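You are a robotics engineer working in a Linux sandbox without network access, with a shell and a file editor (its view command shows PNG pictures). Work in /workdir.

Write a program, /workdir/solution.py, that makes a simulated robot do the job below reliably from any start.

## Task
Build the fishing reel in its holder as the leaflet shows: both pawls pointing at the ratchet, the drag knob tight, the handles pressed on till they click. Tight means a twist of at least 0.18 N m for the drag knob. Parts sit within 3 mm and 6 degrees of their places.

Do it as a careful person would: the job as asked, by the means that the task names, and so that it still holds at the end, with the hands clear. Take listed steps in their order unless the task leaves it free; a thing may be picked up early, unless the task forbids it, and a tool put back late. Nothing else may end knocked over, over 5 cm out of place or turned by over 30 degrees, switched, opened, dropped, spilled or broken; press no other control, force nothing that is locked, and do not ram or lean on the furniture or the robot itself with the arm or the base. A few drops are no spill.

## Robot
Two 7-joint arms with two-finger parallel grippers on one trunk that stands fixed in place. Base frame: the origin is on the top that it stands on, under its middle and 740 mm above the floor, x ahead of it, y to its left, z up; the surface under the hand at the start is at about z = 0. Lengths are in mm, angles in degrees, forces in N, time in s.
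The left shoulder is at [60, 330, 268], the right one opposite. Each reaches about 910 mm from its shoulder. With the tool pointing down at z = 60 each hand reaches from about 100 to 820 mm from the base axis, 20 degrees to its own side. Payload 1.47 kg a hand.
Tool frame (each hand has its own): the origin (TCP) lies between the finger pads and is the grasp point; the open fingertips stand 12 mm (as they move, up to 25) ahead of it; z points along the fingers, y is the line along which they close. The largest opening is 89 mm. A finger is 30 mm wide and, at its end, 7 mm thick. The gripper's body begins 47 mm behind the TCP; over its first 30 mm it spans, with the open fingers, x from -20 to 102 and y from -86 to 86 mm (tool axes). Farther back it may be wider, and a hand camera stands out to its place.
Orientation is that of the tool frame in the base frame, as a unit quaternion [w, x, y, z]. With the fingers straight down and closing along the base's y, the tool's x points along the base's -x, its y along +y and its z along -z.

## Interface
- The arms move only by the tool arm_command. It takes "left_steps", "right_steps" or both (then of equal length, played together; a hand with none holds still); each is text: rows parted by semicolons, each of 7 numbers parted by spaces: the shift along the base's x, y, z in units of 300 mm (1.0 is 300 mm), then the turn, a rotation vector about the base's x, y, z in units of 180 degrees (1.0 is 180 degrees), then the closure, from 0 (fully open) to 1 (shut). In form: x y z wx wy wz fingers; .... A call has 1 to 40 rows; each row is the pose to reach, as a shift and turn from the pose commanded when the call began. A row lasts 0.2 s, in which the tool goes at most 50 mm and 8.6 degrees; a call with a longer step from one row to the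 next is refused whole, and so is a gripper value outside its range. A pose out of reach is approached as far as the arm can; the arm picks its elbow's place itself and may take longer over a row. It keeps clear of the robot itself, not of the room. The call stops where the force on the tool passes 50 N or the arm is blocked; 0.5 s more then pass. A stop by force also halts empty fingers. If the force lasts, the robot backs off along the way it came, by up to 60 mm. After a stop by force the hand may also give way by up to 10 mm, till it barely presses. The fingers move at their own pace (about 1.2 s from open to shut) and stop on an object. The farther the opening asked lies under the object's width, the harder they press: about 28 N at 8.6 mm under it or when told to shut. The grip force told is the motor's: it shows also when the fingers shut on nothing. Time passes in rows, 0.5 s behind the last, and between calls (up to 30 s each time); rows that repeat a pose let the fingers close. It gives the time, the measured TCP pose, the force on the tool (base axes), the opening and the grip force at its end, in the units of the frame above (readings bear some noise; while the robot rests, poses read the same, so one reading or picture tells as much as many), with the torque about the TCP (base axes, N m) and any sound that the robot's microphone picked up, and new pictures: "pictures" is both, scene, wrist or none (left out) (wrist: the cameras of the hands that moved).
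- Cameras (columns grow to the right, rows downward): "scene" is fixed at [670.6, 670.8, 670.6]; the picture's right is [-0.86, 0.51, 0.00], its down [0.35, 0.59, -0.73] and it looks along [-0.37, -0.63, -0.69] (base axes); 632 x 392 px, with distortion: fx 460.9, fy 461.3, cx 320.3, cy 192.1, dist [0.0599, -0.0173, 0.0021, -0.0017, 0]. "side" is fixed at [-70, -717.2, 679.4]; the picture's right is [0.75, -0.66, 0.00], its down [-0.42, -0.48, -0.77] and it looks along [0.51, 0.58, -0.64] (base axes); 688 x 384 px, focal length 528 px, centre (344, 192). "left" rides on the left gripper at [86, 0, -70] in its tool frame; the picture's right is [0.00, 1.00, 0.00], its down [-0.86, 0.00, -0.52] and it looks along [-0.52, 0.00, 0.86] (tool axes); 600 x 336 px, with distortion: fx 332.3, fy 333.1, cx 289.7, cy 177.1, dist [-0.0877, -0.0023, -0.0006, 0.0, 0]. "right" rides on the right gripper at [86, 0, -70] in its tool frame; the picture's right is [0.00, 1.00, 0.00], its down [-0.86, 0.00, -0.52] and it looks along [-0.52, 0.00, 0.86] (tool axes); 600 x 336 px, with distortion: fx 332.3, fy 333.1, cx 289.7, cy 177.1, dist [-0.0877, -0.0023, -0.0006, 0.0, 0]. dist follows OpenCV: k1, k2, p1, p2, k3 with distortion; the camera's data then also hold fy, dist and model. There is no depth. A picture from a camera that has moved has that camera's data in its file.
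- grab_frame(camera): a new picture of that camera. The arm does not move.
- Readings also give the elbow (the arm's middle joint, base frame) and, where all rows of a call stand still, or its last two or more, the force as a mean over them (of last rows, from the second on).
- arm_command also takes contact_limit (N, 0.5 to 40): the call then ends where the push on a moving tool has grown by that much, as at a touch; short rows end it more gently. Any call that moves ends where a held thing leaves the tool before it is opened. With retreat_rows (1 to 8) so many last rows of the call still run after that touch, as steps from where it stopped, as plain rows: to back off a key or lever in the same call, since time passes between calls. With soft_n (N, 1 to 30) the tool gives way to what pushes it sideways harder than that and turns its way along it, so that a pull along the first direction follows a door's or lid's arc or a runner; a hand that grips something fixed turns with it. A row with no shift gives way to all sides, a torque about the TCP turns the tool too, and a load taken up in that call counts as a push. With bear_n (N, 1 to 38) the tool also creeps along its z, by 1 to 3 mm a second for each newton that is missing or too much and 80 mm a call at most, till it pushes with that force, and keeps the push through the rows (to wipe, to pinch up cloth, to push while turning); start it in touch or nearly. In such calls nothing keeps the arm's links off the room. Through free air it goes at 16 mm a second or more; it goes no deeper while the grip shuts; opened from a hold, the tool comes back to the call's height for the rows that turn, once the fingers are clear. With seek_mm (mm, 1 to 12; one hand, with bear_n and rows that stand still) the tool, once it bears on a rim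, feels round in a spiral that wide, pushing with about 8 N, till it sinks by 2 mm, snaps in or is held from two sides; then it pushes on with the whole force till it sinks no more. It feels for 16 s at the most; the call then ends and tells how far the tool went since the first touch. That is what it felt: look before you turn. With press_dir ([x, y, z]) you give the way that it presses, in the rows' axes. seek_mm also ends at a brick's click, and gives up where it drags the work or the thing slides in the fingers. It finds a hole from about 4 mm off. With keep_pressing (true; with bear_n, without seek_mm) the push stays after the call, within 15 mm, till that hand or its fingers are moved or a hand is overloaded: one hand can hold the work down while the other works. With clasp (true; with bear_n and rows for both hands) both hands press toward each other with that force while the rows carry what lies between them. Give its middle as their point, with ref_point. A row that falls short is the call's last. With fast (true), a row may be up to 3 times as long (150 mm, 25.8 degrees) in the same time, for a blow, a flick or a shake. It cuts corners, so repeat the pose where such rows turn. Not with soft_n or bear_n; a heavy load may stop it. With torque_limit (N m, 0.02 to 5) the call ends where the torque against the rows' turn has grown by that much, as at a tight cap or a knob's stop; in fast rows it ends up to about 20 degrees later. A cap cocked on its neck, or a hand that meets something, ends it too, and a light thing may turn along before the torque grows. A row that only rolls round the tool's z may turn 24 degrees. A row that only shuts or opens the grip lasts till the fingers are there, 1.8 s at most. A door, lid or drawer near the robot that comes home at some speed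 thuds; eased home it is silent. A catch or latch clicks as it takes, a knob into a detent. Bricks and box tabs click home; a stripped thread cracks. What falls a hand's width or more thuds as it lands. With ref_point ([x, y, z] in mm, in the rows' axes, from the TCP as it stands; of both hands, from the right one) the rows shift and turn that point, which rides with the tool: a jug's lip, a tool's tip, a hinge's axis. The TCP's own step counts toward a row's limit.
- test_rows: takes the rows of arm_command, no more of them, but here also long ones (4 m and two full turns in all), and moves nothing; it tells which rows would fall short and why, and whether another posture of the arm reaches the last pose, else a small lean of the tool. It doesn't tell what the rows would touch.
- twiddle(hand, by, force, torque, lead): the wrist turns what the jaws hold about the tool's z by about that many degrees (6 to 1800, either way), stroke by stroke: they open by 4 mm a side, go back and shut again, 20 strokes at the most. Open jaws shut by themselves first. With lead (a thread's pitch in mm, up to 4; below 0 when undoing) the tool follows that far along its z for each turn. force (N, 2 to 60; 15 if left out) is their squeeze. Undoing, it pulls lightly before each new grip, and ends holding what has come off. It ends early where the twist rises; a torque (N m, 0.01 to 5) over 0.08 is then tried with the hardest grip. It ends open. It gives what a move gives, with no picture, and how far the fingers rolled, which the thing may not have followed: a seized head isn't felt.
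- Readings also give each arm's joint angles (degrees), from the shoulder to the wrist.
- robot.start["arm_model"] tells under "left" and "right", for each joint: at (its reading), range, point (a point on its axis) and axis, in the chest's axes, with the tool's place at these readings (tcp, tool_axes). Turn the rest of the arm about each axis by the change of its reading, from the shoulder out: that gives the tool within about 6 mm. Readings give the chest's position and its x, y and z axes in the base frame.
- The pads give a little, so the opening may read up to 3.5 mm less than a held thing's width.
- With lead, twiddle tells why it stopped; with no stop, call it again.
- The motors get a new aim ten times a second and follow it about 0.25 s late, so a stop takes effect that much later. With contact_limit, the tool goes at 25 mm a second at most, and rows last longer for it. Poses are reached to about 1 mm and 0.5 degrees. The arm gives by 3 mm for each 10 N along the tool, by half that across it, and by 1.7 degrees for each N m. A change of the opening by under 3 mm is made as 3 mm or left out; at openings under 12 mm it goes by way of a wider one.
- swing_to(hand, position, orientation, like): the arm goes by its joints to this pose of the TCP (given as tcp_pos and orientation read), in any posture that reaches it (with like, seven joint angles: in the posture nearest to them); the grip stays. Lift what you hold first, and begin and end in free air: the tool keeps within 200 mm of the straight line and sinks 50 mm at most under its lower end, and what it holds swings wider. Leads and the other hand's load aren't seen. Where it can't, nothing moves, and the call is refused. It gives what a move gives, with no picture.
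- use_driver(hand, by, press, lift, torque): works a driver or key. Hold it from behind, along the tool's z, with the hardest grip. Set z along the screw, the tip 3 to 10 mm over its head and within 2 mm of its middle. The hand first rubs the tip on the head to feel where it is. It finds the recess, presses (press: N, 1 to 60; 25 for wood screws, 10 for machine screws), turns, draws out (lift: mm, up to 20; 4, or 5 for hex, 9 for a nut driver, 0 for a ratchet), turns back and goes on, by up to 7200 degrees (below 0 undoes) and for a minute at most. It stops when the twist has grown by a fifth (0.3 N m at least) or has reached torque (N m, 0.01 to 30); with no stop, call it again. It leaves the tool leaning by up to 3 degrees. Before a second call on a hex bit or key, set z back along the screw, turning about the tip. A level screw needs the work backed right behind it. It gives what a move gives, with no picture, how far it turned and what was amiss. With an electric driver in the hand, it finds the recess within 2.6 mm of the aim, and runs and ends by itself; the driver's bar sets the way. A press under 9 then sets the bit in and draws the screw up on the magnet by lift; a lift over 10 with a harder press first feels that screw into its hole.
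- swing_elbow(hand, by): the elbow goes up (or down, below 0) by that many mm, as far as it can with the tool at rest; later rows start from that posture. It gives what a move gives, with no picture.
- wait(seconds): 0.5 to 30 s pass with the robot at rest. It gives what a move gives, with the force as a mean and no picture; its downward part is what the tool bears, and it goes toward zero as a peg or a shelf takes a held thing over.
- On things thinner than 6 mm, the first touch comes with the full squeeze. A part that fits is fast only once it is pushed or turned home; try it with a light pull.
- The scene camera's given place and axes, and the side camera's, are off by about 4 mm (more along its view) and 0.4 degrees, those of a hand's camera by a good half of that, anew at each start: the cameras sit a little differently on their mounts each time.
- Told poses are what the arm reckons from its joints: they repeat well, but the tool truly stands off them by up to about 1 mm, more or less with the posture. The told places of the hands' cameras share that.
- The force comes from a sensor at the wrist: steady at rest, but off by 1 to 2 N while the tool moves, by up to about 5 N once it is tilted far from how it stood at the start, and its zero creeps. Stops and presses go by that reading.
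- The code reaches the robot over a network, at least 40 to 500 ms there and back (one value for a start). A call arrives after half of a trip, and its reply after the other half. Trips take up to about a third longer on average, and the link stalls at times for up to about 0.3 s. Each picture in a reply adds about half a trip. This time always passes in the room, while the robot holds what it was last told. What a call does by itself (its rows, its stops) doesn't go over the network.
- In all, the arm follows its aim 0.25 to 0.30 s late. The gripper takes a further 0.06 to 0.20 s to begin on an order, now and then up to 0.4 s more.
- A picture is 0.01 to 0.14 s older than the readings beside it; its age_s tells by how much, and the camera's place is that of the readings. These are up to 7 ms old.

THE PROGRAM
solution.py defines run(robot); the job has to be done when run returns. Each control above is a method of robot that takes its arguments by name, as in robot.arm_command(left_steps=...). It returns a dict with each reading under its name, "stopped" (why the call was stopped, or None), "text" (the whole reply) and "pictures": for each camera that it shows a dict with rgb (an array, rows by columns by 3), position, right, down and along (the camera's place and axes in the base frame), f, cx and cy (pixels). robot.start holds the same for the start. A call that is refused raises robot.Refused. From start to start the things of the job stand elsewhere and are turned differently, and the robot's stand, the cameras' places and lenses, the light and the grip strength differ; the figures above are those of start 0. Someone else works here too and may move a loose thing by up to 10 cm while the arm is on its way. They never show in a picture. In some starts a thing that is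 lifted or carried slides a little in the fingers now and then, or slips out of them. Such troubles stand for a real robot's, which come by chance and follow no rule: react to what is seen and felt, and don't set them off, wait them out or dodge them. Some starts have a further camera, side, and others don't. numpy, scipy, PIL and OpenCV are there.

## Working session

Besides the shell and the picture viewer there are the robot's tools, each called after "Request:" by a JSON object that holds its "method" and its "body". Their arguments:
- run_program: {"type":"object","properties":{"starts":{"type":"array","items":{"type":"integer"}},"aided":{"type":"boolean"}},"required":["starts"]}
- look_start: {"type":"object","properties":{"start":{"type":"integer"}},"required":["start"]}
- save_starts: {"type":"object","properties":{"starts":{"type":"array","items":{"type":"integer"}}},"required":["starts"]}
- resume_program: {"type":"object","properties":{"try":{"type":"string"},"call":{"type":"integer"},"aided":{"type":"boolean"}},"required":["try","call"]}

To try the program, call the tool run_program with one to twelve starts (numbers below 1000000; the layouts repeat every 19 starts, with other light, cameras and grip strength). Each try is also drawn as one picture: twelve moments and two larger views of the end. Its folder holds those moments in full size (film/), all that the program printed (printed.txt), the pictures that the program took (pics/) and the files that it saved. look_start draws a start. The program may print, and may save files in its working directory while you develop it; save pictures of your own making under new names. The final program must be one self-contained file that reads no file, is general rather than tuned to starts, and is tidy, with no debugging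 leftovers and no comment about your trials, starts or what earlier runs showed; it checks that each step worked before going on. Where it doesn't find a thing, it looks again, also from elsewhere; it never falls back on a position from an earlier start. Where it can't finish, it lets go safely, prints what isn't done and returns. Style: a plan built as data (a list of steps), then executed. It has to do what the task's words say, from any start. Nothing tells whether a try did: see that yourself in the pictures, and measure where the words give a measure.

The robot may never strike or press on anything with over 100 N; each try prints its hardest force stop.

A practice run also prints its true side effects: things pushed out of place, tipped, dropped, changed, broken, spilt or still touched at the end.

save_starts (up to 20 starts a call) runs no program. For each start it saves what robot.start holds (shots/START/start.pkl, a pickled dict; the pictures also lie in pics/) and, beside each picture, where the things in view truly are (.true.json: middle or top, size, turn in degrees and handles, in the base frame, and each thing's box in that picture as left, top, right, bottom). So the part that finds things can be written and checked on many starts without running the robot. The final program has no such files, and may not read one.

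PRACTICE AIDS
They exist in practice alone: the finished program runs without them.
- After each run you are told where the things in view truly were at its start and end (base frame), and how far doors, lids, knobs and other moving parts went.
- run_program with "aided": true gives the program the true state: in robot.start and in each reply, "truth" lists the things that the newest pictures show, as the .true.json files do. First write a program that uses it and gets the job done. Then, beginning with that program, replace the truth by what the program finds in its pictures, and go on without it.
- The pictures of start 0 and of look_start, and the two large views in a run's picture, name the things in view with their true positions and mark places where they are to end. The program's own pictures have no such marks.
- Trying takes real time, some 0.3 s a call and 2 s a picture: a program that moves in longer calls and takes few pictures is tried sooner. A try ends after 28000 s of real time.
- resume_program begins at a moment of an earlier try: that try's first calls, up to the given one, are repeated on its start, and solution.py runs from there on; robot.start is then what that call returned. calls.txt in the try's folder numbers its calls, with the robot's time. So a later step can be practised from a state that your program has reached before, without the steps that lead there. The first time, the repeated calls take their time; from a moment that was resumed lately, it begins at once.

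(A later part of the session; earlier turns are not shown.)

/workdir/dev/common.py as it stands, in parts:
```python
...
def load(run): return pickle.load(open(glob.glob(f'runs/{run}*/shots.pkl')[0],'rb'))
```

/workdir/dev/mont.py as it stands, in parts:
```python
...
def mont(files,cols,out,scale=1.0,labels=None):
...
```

View /workdir/start0/pics/000_scene.png

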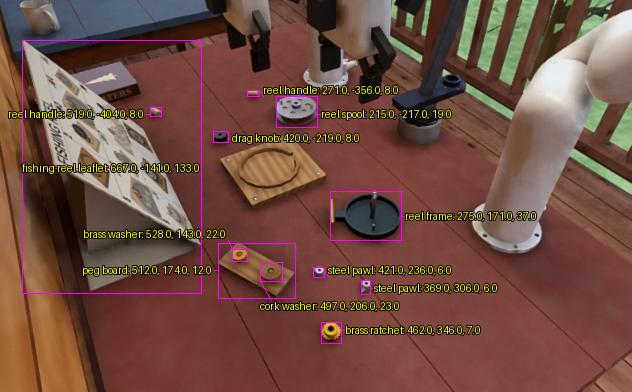

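```bash
cd /workdir && cat dev/e4.py; cat dev/mont.py; ls runs/008_start0 runs/006_start4 runs/010_start0 | head -60; python3 - <<'E'
exec(open('dev/common.py').read())
for r in ('006','007','008','010'):
    S=load(r);print(r,[(i,s['tag']) for i,s in enumerate(S)])
S=load('011_start0')
T={}
for s in S:
    for t in s['truth']: T[(t['name'],tuple(t['centre']))]=t
for t in T.values(): print({k:v for k,v in t.items() if k!='box'})
print(pickle.load(open('dev/M2.pkl','rb')))
E
```

```text
def cl(w): return float(np.clip(1-w/88.9,0,1))
def tip(w): return 12.3+55*np.sqrt(1-((w/2-9)/55)**2)-42.04
H=np.array([375.,-50.]);HZ=15
def u(a): return np.array([np.cos(np.radians(a)),np.sin(np.radians(a))])
def find(A,nm,near,head):
    R=tool(head,0);p=np.array(near,float)-R.apply(CAM+ALONG*200)
    A.travel(p,head);r=A.look('find '+nm)
    t=min(truth(r,nm),key=lambda t:np.linalg.norm(np.array(t['centre'])-near));print(t);return t
def pick(A,xy,ztip,w,head,op=16):
    z=ztip+tip(w)
    A.move(grip=cl(w+op));A.travel([*xy,z+40],head);A.move([*xy,z],contact_limit=5);A.say('down')
    A.move(grip=1,hold=1);A.say('grip');A.look('gripped')
    A.move([*xy,170]);A.say('lifted');A.look('held')
def put(A,xy,zseat,ztop,ztip,w,head,bear=8):
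    off=ztip+tip(w)
    A.travel([*xy,170],head);A.move([*xy,ztop+off+8],hold=1);A.say('above');A.look('above')
    r=A.move([*xy,zseat+off-3],contact_limit=3);A.say('desc');print('   bottom at',A.p[2]-off,'seat',zseat)
    for i in range(2):
        if A.p[2]-off>zseat+1.5:
            r=A.move(hold=1,bear_n=bear,seek_mm=4);A.say('seek');print(r['text'][-400:]);print('   bottom at',A.p[2]-off)
            r=A.move(A.p+[0,0,zseat+off-3-A.p[2]],contact_limit=3);A.say('desc');print('   bottom at',A.p[2]-off,'seat',zseat)
def release(A,w,op=8):
    A.move(grip=cl(w+op),hold=1);A.say('open');p=A.p;A.move([p[0],p[1],170]);r=A.look('after');print([(t['name'],t['centre'],t['yaw'],t['tilt']) for t in r['truth']])

def tr(r): print('   ',[(t['name'],t['centre'],t['yaw'],t['tilt']) for t in r['truth'] if t['name'].split()[-1] in ('knob','spool','frame','handle','pawl')])
def roll(A,ang,st=24,**kw):
    n=int(np.ceil(abs(ang)/st));return A.rows([([0,0,0],[0,0,ang*k/n],A.grip) for k in range(1,n+1)],**kw)
def run(robot):
    st={'r':robot.start}
    L=Arm(robot,'left',st);A=Arm(robot,'right',st);A.grip=1
    try:
        A.move(grip=cl(44),hold=1);A.move([374,-50.5,135]);A.travel([374,-50.5,135],45+120)
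        A.move([374,-50.5,77+6+25],hold=1);A.move(grip=1);A.say('grip');tr(A.look())
        t0=time.time()
        r=roll(A,-250,24,torque_limit=0.08);A.say('roll');print(r['text'][-300:],time.time()-t0);tr(A.look())
        for k in range(3):
            r=roll(A,-30,2,torque_limit=0.1);A.say('roll');print(r['text'][-300:]);tr(A.look())
            if abs(A.rd('wrist_torque')[2])>0.25: break
        roll(A,3);A.say('back');tr(A.look())
        release(A,31,12)
        t=find(A,'reel handle',[519,-404,8],0)
        pick(A,t['centre'][:2],1.5,17,t['yaw']+90+0 if 0 else t['yaw'])
        S=np.array([400,-280.]);az=A.azim(S)
        A.travel([*S,60],az);A.move([*S,1.5+tip(17)-2],contact_limit=2);A.say('put');release(A,17,14)
        t=find(A,'reel handle',[*S,8],az);c=np.array(t['centre'],float)
        # bored end points along head; wrist leans to the dome side
        lean=-58;R=tool(t['yaw'],lean);e=-np.r_[u(t['yaw']),0]
        corner=c+e*3;corner[2]=1.0
        p=corner-R.apply([-15,0,tip(17)]);z=R.apply([0,0,1])
        A.move(grip=cl(34));A.travel(p+[0,0,50],t['yaw'],lean);A.say('lean');A.look('lean')
        A.move(p,contact_limit=3);A.say('down');A.look('lean');A.move(grip=1);A.say('grip');A.look('lean')
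        loc=A.R.inv().apply(c-A.p);print('loc',loc)
        A.move(A.p+[0,0,70]);R2=tool(t['yaw'],lean+88);p2=np.r_[S,13]-R2.apply(loc)
        A.travel(p2+[0,0,25],t['yaw'],lean+88);A.say('up');tr(A.look('stand'))
        A.move(p2-[0,0,3],contact_limit=2);A.say('stood');print(p2);tr(A.look('stand'));release(A,17,14)
        t=find(A,'reel handle',[*S,13],az);A.look('upright')
        pick(A,t['centre'][:2],10,17,az)
        r=A.robot.grab_frame(camera='right')
        t=find(A,'reel spool',[374,-50,57],0)
        xy=np.array(t['centre'][:2])+40*u(t['yaw']);off=10+tip(17)
        A.travel([*xy,150],-90 if 0 else 0);A.move([*xy,75+off+6],hold=1);A.look('above')
        A.move([*xy,63+off-2],contact_limit=3);A.say('desc');print('bottom',A.p[2]-off);tr(A.look())
    finally: dump()
import sys,cv2,numpy as np
def mont(files,cols,out,scale=1.0,labels=None):
    ims=[cv2.imread(f) if isinstance(f,str) else f for f in files]
    ims=[cv2.resize(i,None,fx=scale,fy=scale,interpolation=cv2.INTER_CUBIC if scale>1 else cv2.INTER_AREA) if scale!=1 else i.copy() for i in ims]
    h=max(i.shape[0] for i in ims);w=max(i.shape[1] for i in ims)
    rows=(len(ims)+cols-1)//cols
    o=np.zeros((rows*h,cols*w,3),np.uint8)
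    for k,i in enumerate(ims):
        l=labels[k] if labels else (files[k][-28:] if isinstance(files[k],str) else str(k))
        cv2.putText(i,l,(3,12),0,0.42,(0,0,0),3);cv2.putText(i,l,(3,12),0,0.42,(0,255,255),1)
        o[k//cols*h:k//cols*h+i.shape[0],k%cols*w:k%cols*w+i.shape[1]]=i
    cv2.imwrite(out,o)
if __name__=='__main__':
    mont(sys.argv[4:],int(sys.argv[1]),sys.argv[3],float(sys.argv[2]))
runs/006_start4:
calls.txt
film
film.png
pics
printed.txt
shots.pkl
solution.py

runs/008_start0:
calls.txt
film
film.png
pics
printed.txt
shots.pkl
solution.py

runs/010_start0:
calls.txt
film
film.png
pics
printed.txt
shots.pkl
solution.py
006 [(0, 'holder'), (1, 'holder'), (2, 'holder'), (3, 'holder'), (4, 'holder'), (5, 'holder'), (6, 'holder'), (7, 'holder'), (8, 'holder'), (9, 'knob'), (10, 'knob'), (11, 'knob'), (12, 'knob'), (13, 'knob'), (14, 'handle'), (15, 'handle'), (16, 'handle'), (17, 'handle'), (18, 'handle'), (19, 'handle'), (20, 'frame'), (21, 'frame'), (22, 'frame'), (23, 'frame'), (24, 'frame'), (25, 'frame'), (26, 'pawl'), (27, 'pawl'), (28, 'pawl'), (29, 'pawl'), (30, 'pawl'), (31, 'pawl'), (32, 'board'), (33, 'board'), (34, 'board'), (35, 'board'), (36, 'board'), (37, 'board')]
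007 [(0, 'holder'), (1, 'holder'), (2, 'holder'), (3, 'holder'), (4, 'holder'), (5, 'x'), (6, 'reel spool'), (7, 'reel spool'), (8, 'reel spool'), (9, 'reel spool'), (10, 'reel spool'), (11, 'reel spool'), (12, 'x'), (13, 'drag knob'), (14, 'drag knob'), (15, 'drag knob'), (16, 'drag knob'), (17, 'drag knob'), (18, 'drag knob'), (19, 'x'), (20, 'reel handle'), (21, 'reel handle'), (22, 'reel handle'), (23, 'reel handle'), (24, 'reel handle'), (25, 'reel handle'), (26, 'holderL'), (27, 'holderL'), (28, 'holderL'), (29, 'holderL'), (30, 'holderL'), (31, 'x'), (32, 'brass ratchet'), (33, 'brass ratchet'), (34, 'brass ratchet'), (35, 'brass ratchet'), (36, 'brass ratchet'), (37, 'brass ratchet'), (38, 'hand'), (39, 'hand'), (40, 'hand'), (41, 'hand'), (42, 'hand'), (43, 'fingers'), (44, 'fingers'), (45, 'fingers'), (46, 'fingers'), (47, 'fingers')]
008 [(0, 'find reel frame'), (1, 'gripped'), (2, 'held'), (3, 'above'), (4, 'after'), (5, 'find brass ratchet'), (6, 'gripped'), (7, 'held'), (8, 'above'), (9, 'after'), (10, 'find steel pawl'), (11, 'gripped'), (12, 'held'), (13, 'above'), (14, 'after'), (15, 'find steel pawl'), (16, 'gripped'), (17, 'held'), (18, 'above'), (19, 'after'), (20, 'find cork washer'), (21, 'gripped'), (22, 'held'), (23, 'above'), (24, 'after'), (25, 'find reel spool'), (26, 'gripped'), (27, 'held'), (28, 'above'), (29, 'after'), (30, 'find brass washer'), (31, 'gripped'), (32, 'held'), (33, 'above'), (34, 'after'), (35, 'find drag knob'), (36, 'gripped'), (37, 'held'), (38, 'above')]
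010 [(0, ''), (1, ''), (2, ''), (3, ''), (4, ''), (5, ''), (6, 'after'), (7, 'find reel handle'), (8, 'gripped'), (9, 'held'), (10, 'after'), (11, 'find reel handle'), (12, 'lean'), (13, 'lean'), (14, 'lean'), (15, 'stand'), (16, 'stand'), (17, 'after'), (18, 'find reel handle'), (19, 'upright'), (20, 'gripped'), (21, 'held'), (22, 'find reel spool'), (23, 'above'), (24, '')]
{'name': 'reel frame', 'centre': [275.0, 171.0, 37.0], 'size': [110.0, 138.0, 73.0], 'yaw': 59.0, 'tilt': 0, 'foot_top_z': [0.0, 73.0]}
{'name': 'brass ratchet', 'centre': [462.0, 346.0, 7.0], 'size': [32.0, 32.0, 13.0], 'yaw': -123.0, 'tilt': 0, 'foot_top_z': [0.0, 13.0]}
{'name': 'steel pawl', 'centre': [369.0, 306.0, 6.0], 'size': [22.0, 14.0, 12.0], 'yaw': 28.0, 'tilt': 0, 'foot_top_z': [0.0, 12.0]}
{'name': 'steel pawl', 'centre': [421.0, 236.0, 6.0], 'size': [22.0, 14.0, 12.0], 'yaw': -69.0, 'tilt': 0, 'foot_top_z': [0.0, 12.0]}
{'name': 'cork washer', 'centre': [497.0, 206.0, 23.0], 'size': [36.0, 36.0, 5.0], 'yaw': -63.0, 'tilt': 0, 'foot_top_z': [20.0, 25.0]}
{'name': 'reel spool', 'centre': [215.0, -217.0, 19.0], 'size': [102.0, 102.0, 37.0], 'yaw': -46.0, 'tilt': 0, 'foot_top_z': [0.0, 37.0]}
{'name': 'brass washer', 'centre': [528.0, 143.0, 22.0], 'size': [26.0, 26.0, 4.0], 'yaw': -63.0, 'tilt': 0, 'foot_top_z': [20.0, 24.0]}
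{'name': 'drag knob', 'centre': [420.0, -219.0, 8.0], 'size': [32.0, 32.0, 16.0], 'yaw': -32.0, 'tilt': 0, 'foot_top_z': [0.0, 16.0]}
{'name': 'reel handle', 'centre': [271.0, -356.0, 8.0], 'size': [17.0, 17.0, 26.0], 'yaw': -37.0, 'tilt': 88, 'foot_top_z': [-1.0, 17.0]}
{'name': 'reel handle', 'centre': [519.0, -404.0, 8.0], 'size': [17.0, 17.0, 26.0], 'yaw': -73.0, 'tilt': 88, 'foot_top_z': [-1.0, 17.0]}
{'name': 'peg board', 'centre': [512.0, 174.0, 12.0], 'size': [130.0, 56.0, 24.0], 'yaw': -63.0, 'tilt': 0, 'foot_top_z': [0.0, 24.0]}
{'name': 'fishing bobber', 'centre': [665.0, 510.0, 15.0], 'size': [32.0, 30.0, 30.0], 'yaw': -90.0, 'tilt': 0, 'foot_top_z': [0.0, 30.0]}
{'name': 'fishing bobber', 'centre': [715.0, 450.0, 15.0], 'size': [32.0, 30.0, 30.0], 'yaw': -90.0, 'tilt': 0, 'foot_top_z': [0.0, 30.0]}
{'name': 'fishing reel leaflet', 'centre': [667.0, -141.0, 133.0], 'size': [420.0, 193.0, 265.0], 'yaw': -91.0, 'tilt': 0, 'foot_top_z': [0.0, 265.0]}
{'4R': [np.float64(0.8235309575686262), np.float64(1.4736145133729373), np.float64(-0.6887043152196166), np.float64(-0.011494466877888718), np.float64(0.26625759299256085), np.float64(-0.1353369494505342)], '3R': [np.float64(-1.0323022627880756), np.float64(2.4785072254292184), np.float64(-1.0588987680572444), np.float64(-0.06662363198187153), np.float64(0.02039489785955409), np.float64(0.046250424893213425)], '3L': [np.float64(2.416417908136633), np.float64(0.3092991326362707), np.float64(1.4238492455324705), np.float64(0.04663595550976641), np.float64(0.2107473192373177), np.float64(0.03561576289177478)]}
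```

```bash
cd /workdir && cat > dev/t4.py <<'E'
exec(open('dev/common.py').read())
S=load('008')
mont([s['pic']['rgb'][...,::-1] for s in S[:20]],5,'dev/a.png',0.62,[s['tag'] for s in S[:20]])
mont([s['pic']['rgb'][...,::-1] for s in S[20:]],5,'dev/b.png',0.62,[s['tag'] for s in S[20:]])
E
python3 dev/t4.py; cat dev/vis0.py | head -150
```

```text
import numpy as np, cv2
from scipy.spatial.transform import Rotation as Rot
from scipy.ndimage import gaussian_filter1d
def pose(xyz=(0,0,0),R=None):
    T=np.eye(4);T[:3,3]=xyz
    if R is not None:T[:3,:3]=R
    return T
def rotv(v): return Rot.from_rotvec(v,degrees=True).as_matrix()
def apply(T,P): return P@T[:3,:3].T+T[:3,3]
inv=np.linalg.inv
class View:
    def __init__(s,pic,mount=np.eye(4)):
        s.rgb=pic['rgb'];s.img=pic['rgb'].astype(np.float32)
        R=Rot.from_matrix(np.c_[pic['right'],pic['down'],pic['along']]).as_matrix()
        s.told=pose(pic['position'],R);s.T=s.told@mount
        s.f=np.array([pic['f'],pic.get('fy',pic['f'])]);s.c=np.array([pic['cx'],pic['cy']]);s.dist=np.array(pic.get('dist',[0]*5),float)
    def project(s,P,T=None):
        T=s.T if T is None else T
        Q=(P-T[:3,3])@T[:3,:3]
        z=np.maximum(Q[...,2],1e-3);x=Q[...,0]/z;y=Q[...,1]/z
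        r2=np.minimum(x*x+y*y,2.0);k1,k2,p1,p2,k3=s.dist
        g=1+r2*(k1+r2*(k2+r2*k3))
        return np.stack([x*g+2*p1*x*y+p2*(r2+2*x*x),y*g+p1*(r2+2*y*y)+2*p2*x*y],-1)*s.f+s.c
    def sample(s,uv,img=None):
        uv=uv.astype(np.float32)
        return cv2.remap(s.img if img is None else img,uv[...,0],uv[...,1],cv2.INTER_LINEAR,borderMode=cv2.BORDER_REPLICATE)
    def ortho(s,c,z,half,res,yaw=0):
        g=np.arange(-half,half+1e-6,res);X,Y=np.meshgrid(g,-g)
        P=apply(pose([c[0],c[1],z],rotv([0,0,yaw])),np.stack([X,Y,0*X],-1))
        uv=s.project(P).astype(np.float32)
        return cv2.remap(s.rgb,uv[...,0],uv[...,1],cv2.INTER_CUBIC)
def ring(cx,cy,r,z,step):
    n=int(np.clip(round(6.283*round(r)/step),12,96));a=(np.arange(n)+.5)*2*np.pi/n
    return np.c_[cx+r*np.cos(a),cy+r*np.sin(a),np.full(n,z)],np.c_[-np.sin(a),np.cos(a),0*a]
def line(a,b,step):
    a=np.array(a,float);b=np.array(b,float);L=np.linalg.norm(b-a);n=int(np.clip(round(round(L)/step),1,30))
    t=(np.arange(n)+.5)/n
    return a+t[:,None]*(b-a),np.tile((b-a)/L,(n,1))
class Shape:
    def __init__(s,lathes=(),prisms=(),rings=(),lines=(),step=1.5):
        s.lathes=[(x,y,np.array(p,float)) for x,y,p in lathes];s.prisms=[(np.array(p,float),a,b) for p,a,b in prisms];s.rings=rings;s.lines=lines;s.step=step
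    def edges(s,eye):
        E=[ring(*r,s.step) for r in s.rings]+[line(a,b,s.step) for a,b in s.lines]
        for x,y,p in s.lathes:
            E+=[ring(x,y,r,z,s.step) for r,z in p]
            d=np.hypot(eye[0]-x,eye[1]-y);az=np.arctan2(eye[1]-y,eye[0]-x)
            for (r0,z0),(r1,z1) in zip(p,p[1:]):
                if round(z1-z0)<2: continue
                c=np.clip((r0+(r1-r0)/(z1-z0)*(eye[2]-z0))/d,-1,1)
                for a in (az+np.arccos(c),az-np.arccos(c)):
                    E.append(line([x+r0*np.cos(a),y+r0*np.sin(a),z0],[x+r1*np.cos(a),y+r1*np.sin(a),z1],s.step))
        for p,z0,z1 in s.prisms:
            for a,b in zip(p,np.roll(p,-1,0)):
                E+=[line([*a,z],[*b,z],s.step) for z in (z0,z1)]
        return np.vstack([e[0] for e in E]),np.vstack([e[1] for e in E])
    def inside(s,P,m=0.25):
        o=np.zeros(P.shape[:-1],bool);z=P[...,2]
        for x,y,p in s.lathes:
            o|=(z>p[0,1]-m)&(z<p[-1,1]-m)&(np.hypot(P[...,0]-x,P[...,1]-y)<np.interp(z+m,p[:,1],p[:,0])-m)
        for p,z0,z1 in s.prisms:
            k=(z>z0-m)&(z<z1-m)&(np.abs(P[...,:2]-(p.max(0)+p.min(0))/2)<(p.max(0)-p.min(0))/2).all(-1)
            lo=p.min(0)-1;im=np.zeros(tuple(np.ceil((p.max(0)-lo+1)*8).astype(int)[::-1]),np.uint8)
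            cv2.fillPoly(im,[np.round((p-lo)*8).astype(np.int32)],1);im=cv2.erode(im,np.ones((5,5)))
            ij=np.round((P[k][:,:2]-lo)*8).astype(int);k[k]=im[ij[:,1],ij[:,0]]>0;o|=k
        return o
MARCH=np.r_[np.arange(0.8,20,0.6),np.arange(20,130,2.0)]
def visible(view,P,things):
    d=view.T[:3,3]-P;d/=np.linalg.norm(d,axis=1)[:,None]
    Q=P[:,None]+d[:,None]*MARCH[None,:,None];ok=np.ones(len(P),bool)
    for sh,T in things: ok&=~sh.inside(apply(inv(T),Q)).any(1)
    uv=view.project(P);h,w=view.img.shape[:2]
    return ok&(uv[:,0]>3)&(uv[:,0]<w-4)&(uv[:,1]>3)&(uv[:,1]<h-4)
def find_edges(view,P,Tn,reach):
    uv=view.project(P);t=view.project(P+0.1*Tn)-uv;t/=np.linalg.norm(t,axis=1)[:,None]+1e-9
    n=np.c_[-t[:,1],t[:,0]];s=np.arange(-reach-2,reach+2.01,0.5)
    prof=sum(view.sample(uv[:,None]+s[None,:,None]*n[:,None]+k*t[:,None]) for k in (-1,0,1))/3
    g=np.linalg.norm(gaussian_filter1d(prof,1.3,axis=1,order=1,mode='nearest'),axis=2)*2
    pk=np.zeros_like(g);pk[:,1:-1]=np.where((g[:,1:-1]>=g[:,:-2])&(g[:,1:-1]>g[:,2:]),g[:,1:-1],0)
    pk[:,np.abs(s)>reach]=0
    i=np.clip(np.argmax(np.sqrt(pk)*np.exp(-0.5*(s/(0.6*reach))**2),1),1,len(s)-2);k=np.arange(len(P))
    a,b,c=g[k,i-1],g[k,i],g[k,i+1]
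    off=s[i]+0.5*np.clip(0.5*(a-c)/np.minimum(a-2*b+c,-1e-6),-1,1)
    return uv+off[:,None]*n,n,pk[k,i]
def draw(view,things,occl=(),scale=4,pad=14,crop=True):
    im=cv2.resize(view.rgb[...,::-1],None,fx=scale,fy=scale,interpolation=cv2.INTER_CUBIC);U=[]
    for sh,T in things:
        P,_=sh.edges(apply(inv(T),view.T[:3,3]));P=apply(T,P);P=P[visible(view,P,list(things)+list(occl))]
        uv=view.project(P);U.append(uv)
        for u in uv: cv2.circle(im,tuple(np.round((u+.5)*scale-.5).astype(int)),1,(0,255,0),-1)
    U=np.vstack(U)
    if not crop or not len(U): return im
    lo=np.maximum((U.min(0)-pad)*scale,0).astype(int);hi=((U.max(0)+pad)*scale).astype(int)
    return im[lo[1]:hi[1],lo[0]:hi[0]]
def bundle(pics,build,par,sig,mount=None,reaches=(8,5,3,2,2,1.5,1.5),verbose=True,viewsig=0):
    """par: dict of numbers; build(par)->[(shape,T)]; m0..m5 camera mount"""
    par=dict(par);sig=dict(sig)
    for i in range(6):
        par.setdefault('m%d'%i,0 if mount is None else mount[i])
        if mount is None: sig.setdefault('m%d'%i,2.5 if i<3 else 0.25)
    if viewsig:
        for j in range(len(pics)):
            for c in 'xyz': par['v%d%s'%(j,c)]=0;sig['v%d%s'%(j,c)]=viewsig
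    keys=list(sig);x0=np.array([par[k] for k in keys],float);x=x0.copy();S=np.array([sig[k] for k in keys],float)
    V=[View(p) for p in pics]
    def setup(x):
        q=dict(par);q.update(zip(keys,x));M=pose([q['m0'],q['m1'],q['m2']],rotv([q['m3'],q['m4'],q['m5']]))
        for j,v in enumerate(V): v.T=pose([q.get('v%d%s'%(j,c),0) for c in 'xyz'])@v.told@M
        return q,build(q)
    def pts(v,th):
        E=[(sh.edges(apply(inv(T),v.T[:3,3])),T) for sh,T in th]
        return np.vstack([apply(T,e[0]) for e,T in E]),np.vstack([e[1]@T[:3,:3].T for e,T in E])
    for reach in reaches:
        q,th=setup(x);obs=[]
        for v in V:
            P,Tn=pts(v,th);k=visible(v,P,th);u,n,g=find_edges(v,P[k],Tn[k],reach);obs.append((k,u,n,g))
        def res(x):
            q,th=setup(x);return np.concatenate([((v.project(pts(v,th)[0][k])-u)*n).sum(1) for v,(k,u,n,g) in zip(V,obs)])
        r=res(x);g=np.concatenate([o[3] for o in obs]);J=[]
        for i in range(len(x)):
            try: J.append((res(x+1e-4*np.eye(len(x))[i])-r)/1e-4)
            except IndexError: J.append(-(res(x-1e-4*np.eye(len(x))[i])-r)/1e-4)
        J=np.array(J).T;dx=np.zeros(len(x))
        for it in range(8):
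            e=r+J@dx;w=np.clip((g-3)/12,0,1)/(1+(e/(0.2*reach))**2)
            H=J.T@(J*w[:,None])+np.diag(1/S**2);dx=np.linalg.solve(H,-J.T@(w*r)-(x-x0)/S**2)
        x=x+dx
    q,th=setup(x);sd=np.sqrt(np.diag(inv(H)))
    if verbose:
        print('n',len(r),'inl',np.mean((np.abs(e)<.7)&(g>5)).round(2),'med',np.median(np.abs(e[g>8])).round(3))
        print('  '+', '.join('%s %.2f(%.2f)'%(k,a,b) for k,a,b in zip(keys,x,sd) if k[0]!='v' or verbose>1))
    return q,V,th
def box(x0,x1,y0,y1): return [(x0,y0),(x1,y0),(x1,y1),(x0,y1)]
def place(q,pre=''): return pose([q[pre+'x'],q[pre+'y'],q.get(pre+'z',0)],rotv([0,0,q.get(pre+'yaw',0)]))
```

View /workdir/dev/a.png

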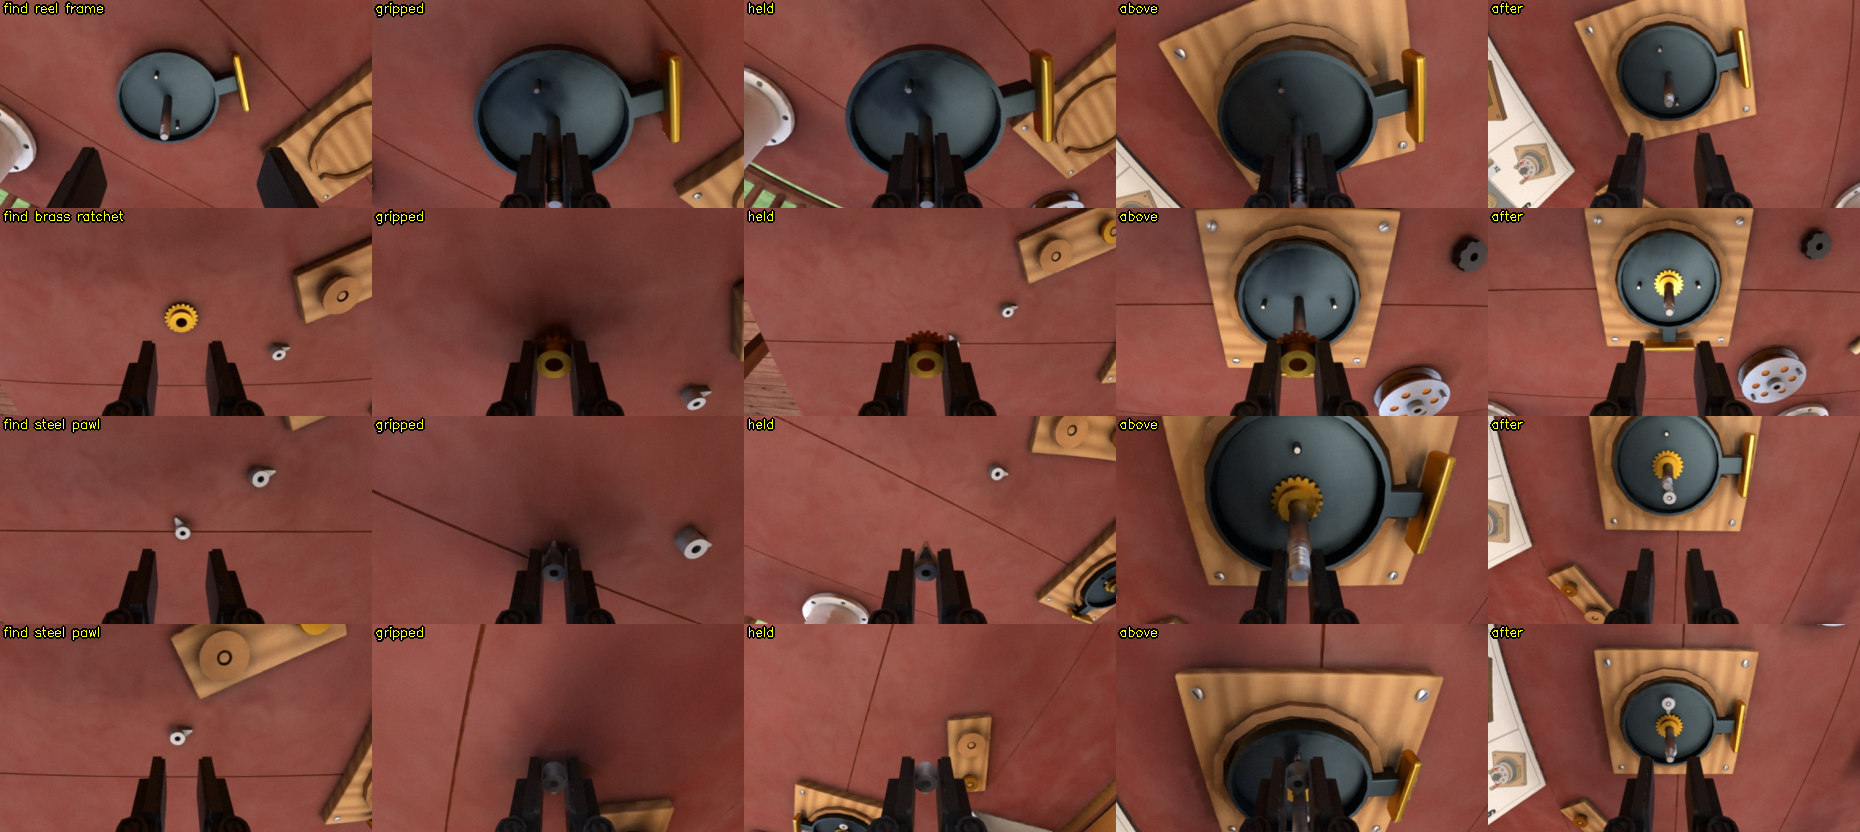

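View /workdir/dev/b.png

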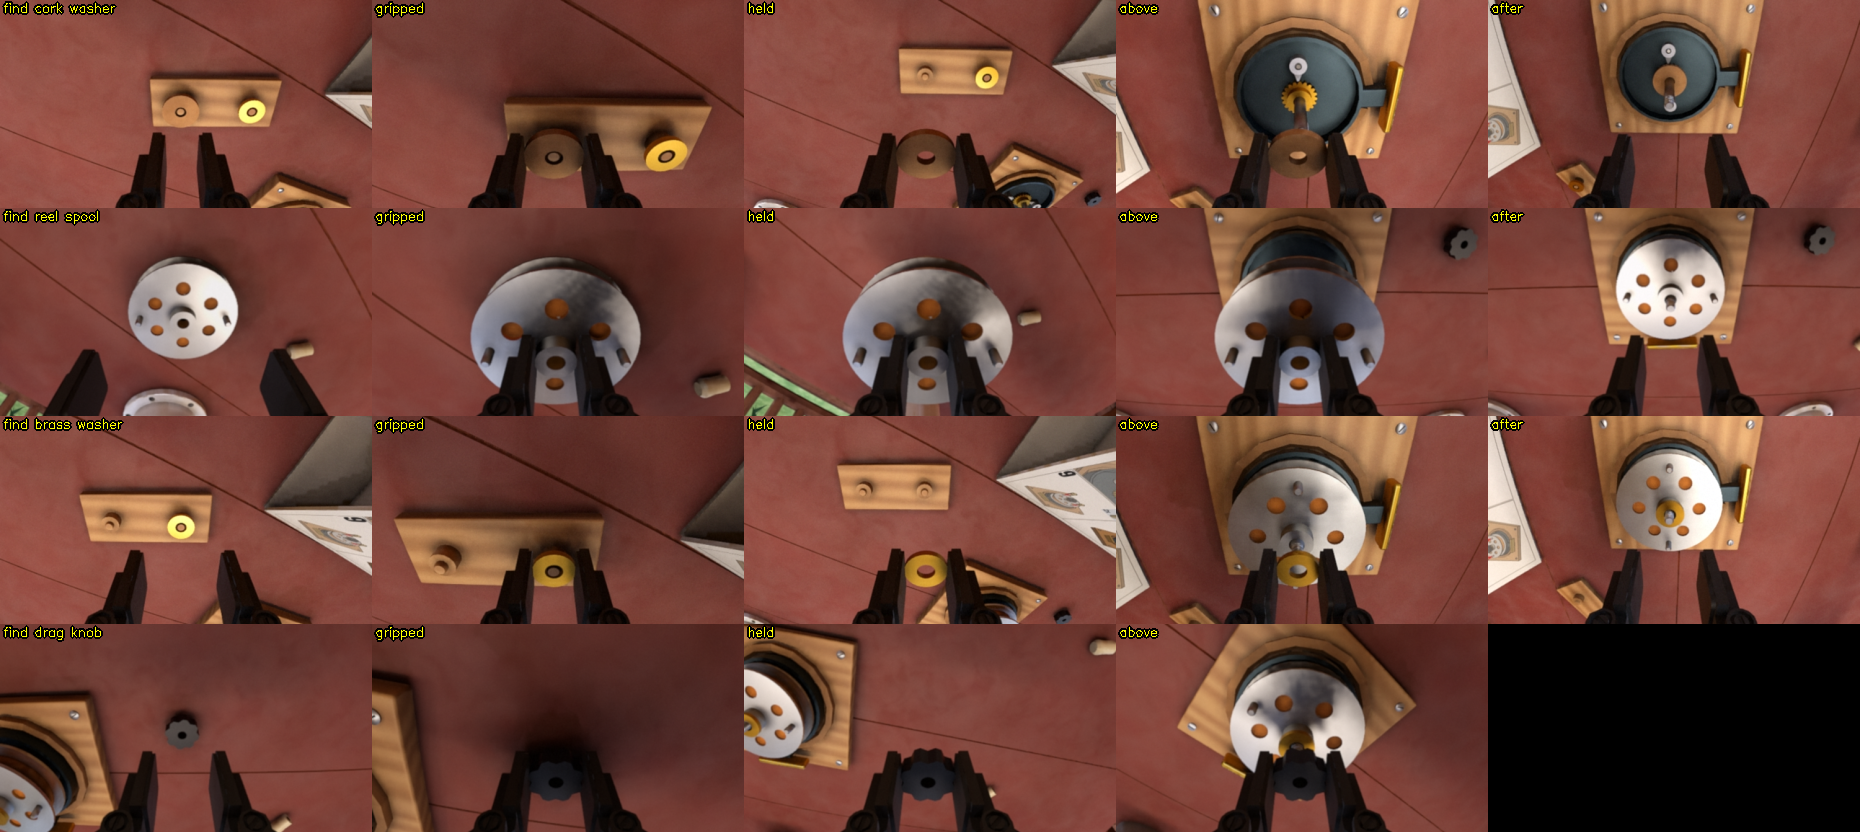

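```bash
cd /workdir && ls shots | tr '\n' ' '; python3 - <<'E'
exec(open('dev/common.py').read())
import collections,os
C=collections.defaultdict(set);ims=[];lab=[]
for k in sorted(os.listdir('shots'),key=int)[:19]:
    for f in glob.glob(f'shots/{k}/**/*.true.json',recursive=True):
        d=json.load(open(f));d=d if isinstance(d,list) else d.get('things',d)
        for t in d: C[t['name']].add((t['tilt'],tuple(t['size'])))
    f=glob.glob(f'shots/{k}/**/*scene.png',recursive=True)[0];ims.append(cv2.imread(f));lab.append(k)
for k,v in C.items(): print(k,v)
mont(ims,4,'dev/a.png',0.78,lab)
E
grep -E "^(above|desc|down)" runs/008_start0/printed.txt | cut -c1-150 | head -30
```

```text
0 1 10 11 12 13 14 15 16 17 18 2 3 4 5 6 7 8 9 reel frame {(0, (110.0, 138.0, 73.0))}
brass ratchet {(0, (32.0, 32.0, 13.0))}
steel pawl {(0, (22.0, 14.0, 12.0))}
cork washer {(0, (36.0, 36.0, 5.0))}
reel spool {(0, (102.0, 102.0, 37.0))}
brass washer {(0, (26.0, 26.0, 4.0))}
drag knob {(0, (32.0, 32.0, 16.0))}
reel handle {(0, (17.0, 17.0, 26.0)), (88, (17.0, 17.0, 26.0))}
fishing reel leaflet {(0, (420.0, 193.0, 265.0))}
peg board {(0, (130.0, 56.0, 24.0))}
fishing bobber {(0, (32.0, 30.0, 30.0))}
down t 15.8 left p [263.  177.8  60.4] q [0.002, 0.939, 0.345, -0.002] F [-0.1, -0.1, 0.1] T [0.02, -0.01, 0.0] w 25.6 gf 0.0 J [16.4, -25.1, 25.7, 17
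above t 25.1 left p [374.6 -50.2  92.7] q [-0.003, -0.578, 0.816, 0.0] F [-0.2, 0.1, -2.1] T [0.0, -0.05, 0.0] w 9.6 gf 28.5 J [33.2, 15.9, 17.6, 121.
desc t 26.7 left p [375.1 -49.7  78.3] q [-0.003, -0.578, 0.816, 0.001] F [-0.1, 0.1, -2.1] T [-0.02, -0.05, 0.0] w 9.6 gf 27.8 J [33.3, 17.6, 17.3, 1
desc t 44.9 left p [373.4 -50.2  75.5] q [0.0, -0.596, 0.803, -0.004] F [0.2, 0.5, -2.3] T [-0.04, -0.03, 0.0] w 9.6 gf 28.1 J [33.3, 17.5, 17.5, 123.
down t 55.6 left p [461.7 346.2  32.4] q [-0.003, 1.0, 0.0, 0.0] F [0.0, 0.0, -0.1] T [0.01, 0.0, 0.0] w 38.0 gf 0.1 J [5.2, 9.6, -7.1, 143.2, 1.8, 27
above t 62.7 left p [374.7 -49.5 128.1] q [0.002, 1.0, 0.001, 0.001] F [-0.2, 0.0, -0.6] T [0.0, -0.03, 0.0] w 21.2 gf 27.4 J [31.9, 12.0, 19.0, 120.4
desc t 66.9 left p [375.7 -50.3  52.5] q [0.002, 1.0, 0.001, 0.001] F [-0.4, 0.1, 0.2] T [0.01, -0.02, 0.0] w 21.2 gf 28.6 J [33.5, 20.8, 17.0, 122.9,
down t 77.0 left p [366.1 303.9  32.1] q [0.001, 0.97, 0.242, -0.003] F [0.1, 0.1, -0.1] T [-0.01, 0.01, 0.01] w 30.0 gf 0.1 J [4.2, -4.8, 0.7, 161.9,
above t 85.4 left p [374.9 -17.5  72.2] q [-0.002, -0.707, 0.708, 0.001] F [-0.2, 0.0, -0.4] T [0.01, -0.03, 0.01] w 14.0 gf 27.8 J [33.1, 14.2, 14.7,
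desc t 87.3 left p [375.  -17.8  51.9] q [-0.002, -0.707, 0.708, 0.001] F [0.0, 0.0, 0.2] T [0.01, 0.0, 0.0] w 14.0 gf 27.9 J [33.4, 16.9, 14.3, 128.4
desc t 105.5 left p [371.1 -16.7  51. ] q [0.004, 0.708, -0.706, 0.012] F [0.5, -0.7, 0.3] T [-0.01, -0.02, 0.0] w 14.0 gf 27.5 J [32.7, 15.9, 15.1, 1
down t 118.8 left p [419.1 240.   30.1] q [-0.004, 0.566, 0.824, 0.001] F [-0.1, 0.2, 0.1] T [-0.02, -0.02, 0.01] w 30.0 gf 0.1 J [8.6, 5.5, 5.3, 149.
above t 130.2 left p [375.1 -81.9  72.7] q [0.001, 0.708, -0.706, -0.001] F [0.0, 0.0, -0.4] T [0.01, -0.01, 0.0] w 14.0 gf 27.9 J [33.9, 22.6, 19.6, 
desc t 132.2 left p [375.2 -82.5  50.1] q [0.001, 0.708, -0.706, -0.001] F [0.1, -0.3, 0.4] T [0.0, -0.02, 0.0] w 14.0 gf 27.9 J [34.5, 25.4, 18.9, 11
down t 143.3 left p [497.2 205.5  44.3] q [0.001, 0.972, 0.235, 0.0] F [0.0, -0.1, 0.0] T [0.02, 0.01, 0.01] w 52.0 gf 0.2 J [17.0, 15.2, -1.1, 132.0,
above t 151.4 left p [376.1 -49.2 119.8] q [-0.002, -0.707, 0.707, -0.001] F [-0.1, -0.1, -0.1] T [0.01, -0.01, 0.01] w 36.0 gf 27.6 J [31.6, 13.0, 19
desc t 152.8 left p [375.9 -49.9 112.9] q [-0.002, -0.707, 0.707, -0.001] F [-0.5, 0.2, 0.1] T [-0.01, -0.01, 0.01] w 36.0 gf 27.6 J [31.6, 13.8, 19.2
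desc t 161.9 left p [373.1 -51.4  57. ] q [-0.002, 0.707, -0.707, 0.004] F [-0.1, 0.1, 0.6] T [0.0, -0.02, 0.0] w 36.0 gf 28.0 J [33.2, 20.0, 17.7, 12
down t 177.2 right p [ 214.7 -217.3   51.6] q [0.0, 0.927, 0.376, 0.002] F [0.6, 0.2, 0.5] T [-0.04, 0.09, 0.01] w 40.0 gf 0.0 J [78.7, -67.2, -67.5, 
above t 183.3 right p [374.7 -49.7 147.8] q [0.0, 1.0, -0.002, 0.0] F [0.4, -0.1, -1.4] T [0.02, 0.06, 0.0] w 24.1 gf 27.9 J [126.7, -22.8, -81.7, 133
desc t 186.9 right p [375.2 -50.1  89.3] q [0.0, 1.0, -0.002, 0.0] F [1.0, 0.4, 0.5] T [0.0, 0.06, 0.01] w 24.1 gf 27.6 J [142.4, -22.5, -100.5, 136.1
down t 200.0 left p [528.2 143.6  44.5] q [0.0, 0.972, 0.234, -0.001] F [0.0, 0.1, 0.4] T [-0.01, 0.0, 0.0] w 40.8 gf 0.0 J [9.8, 23.0, 12.1, 120.4, -
above t 208.1 left p [374.2 -49.8 119.5] q [-0.001, -0.706, 0.708, -0.002] F [-0.1, 0.1, 0.1] T [0.0, -0.03, 0.0] w 26.0 gf 27.6 J [18.6, 14.3, 33.0, 
desc t 209.9 left p [375.6 -49.7 100. ] q [-0.002, -0.706, 0.708, -0.002] F [0.1, 0.0, -0.1] T [0.02, 0.02, 0.0] w 26.0 gf 27.9 J [19.2, 16.7, 32.1, 1
desc t 219.1 left p [372.  -50.   97.5] q [0.002, -0.705, 0.709, -0.01] F [0.6, -0.3, 0.3] T [-0.01, 0.02, 0.0] w 26.0 gf 27.4 J [19.6, 16.1, 32.0, 12
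down t 232.4 right p [ 420.8 -218.8   30.6] q [0.001, 0.994, 0.112, -0.004] F [0.7, -0.2, 0.3] T [0.02, 0.1, 0.01] w 45.6 gf 0.1 J [112.9, -46.9, -99.
```

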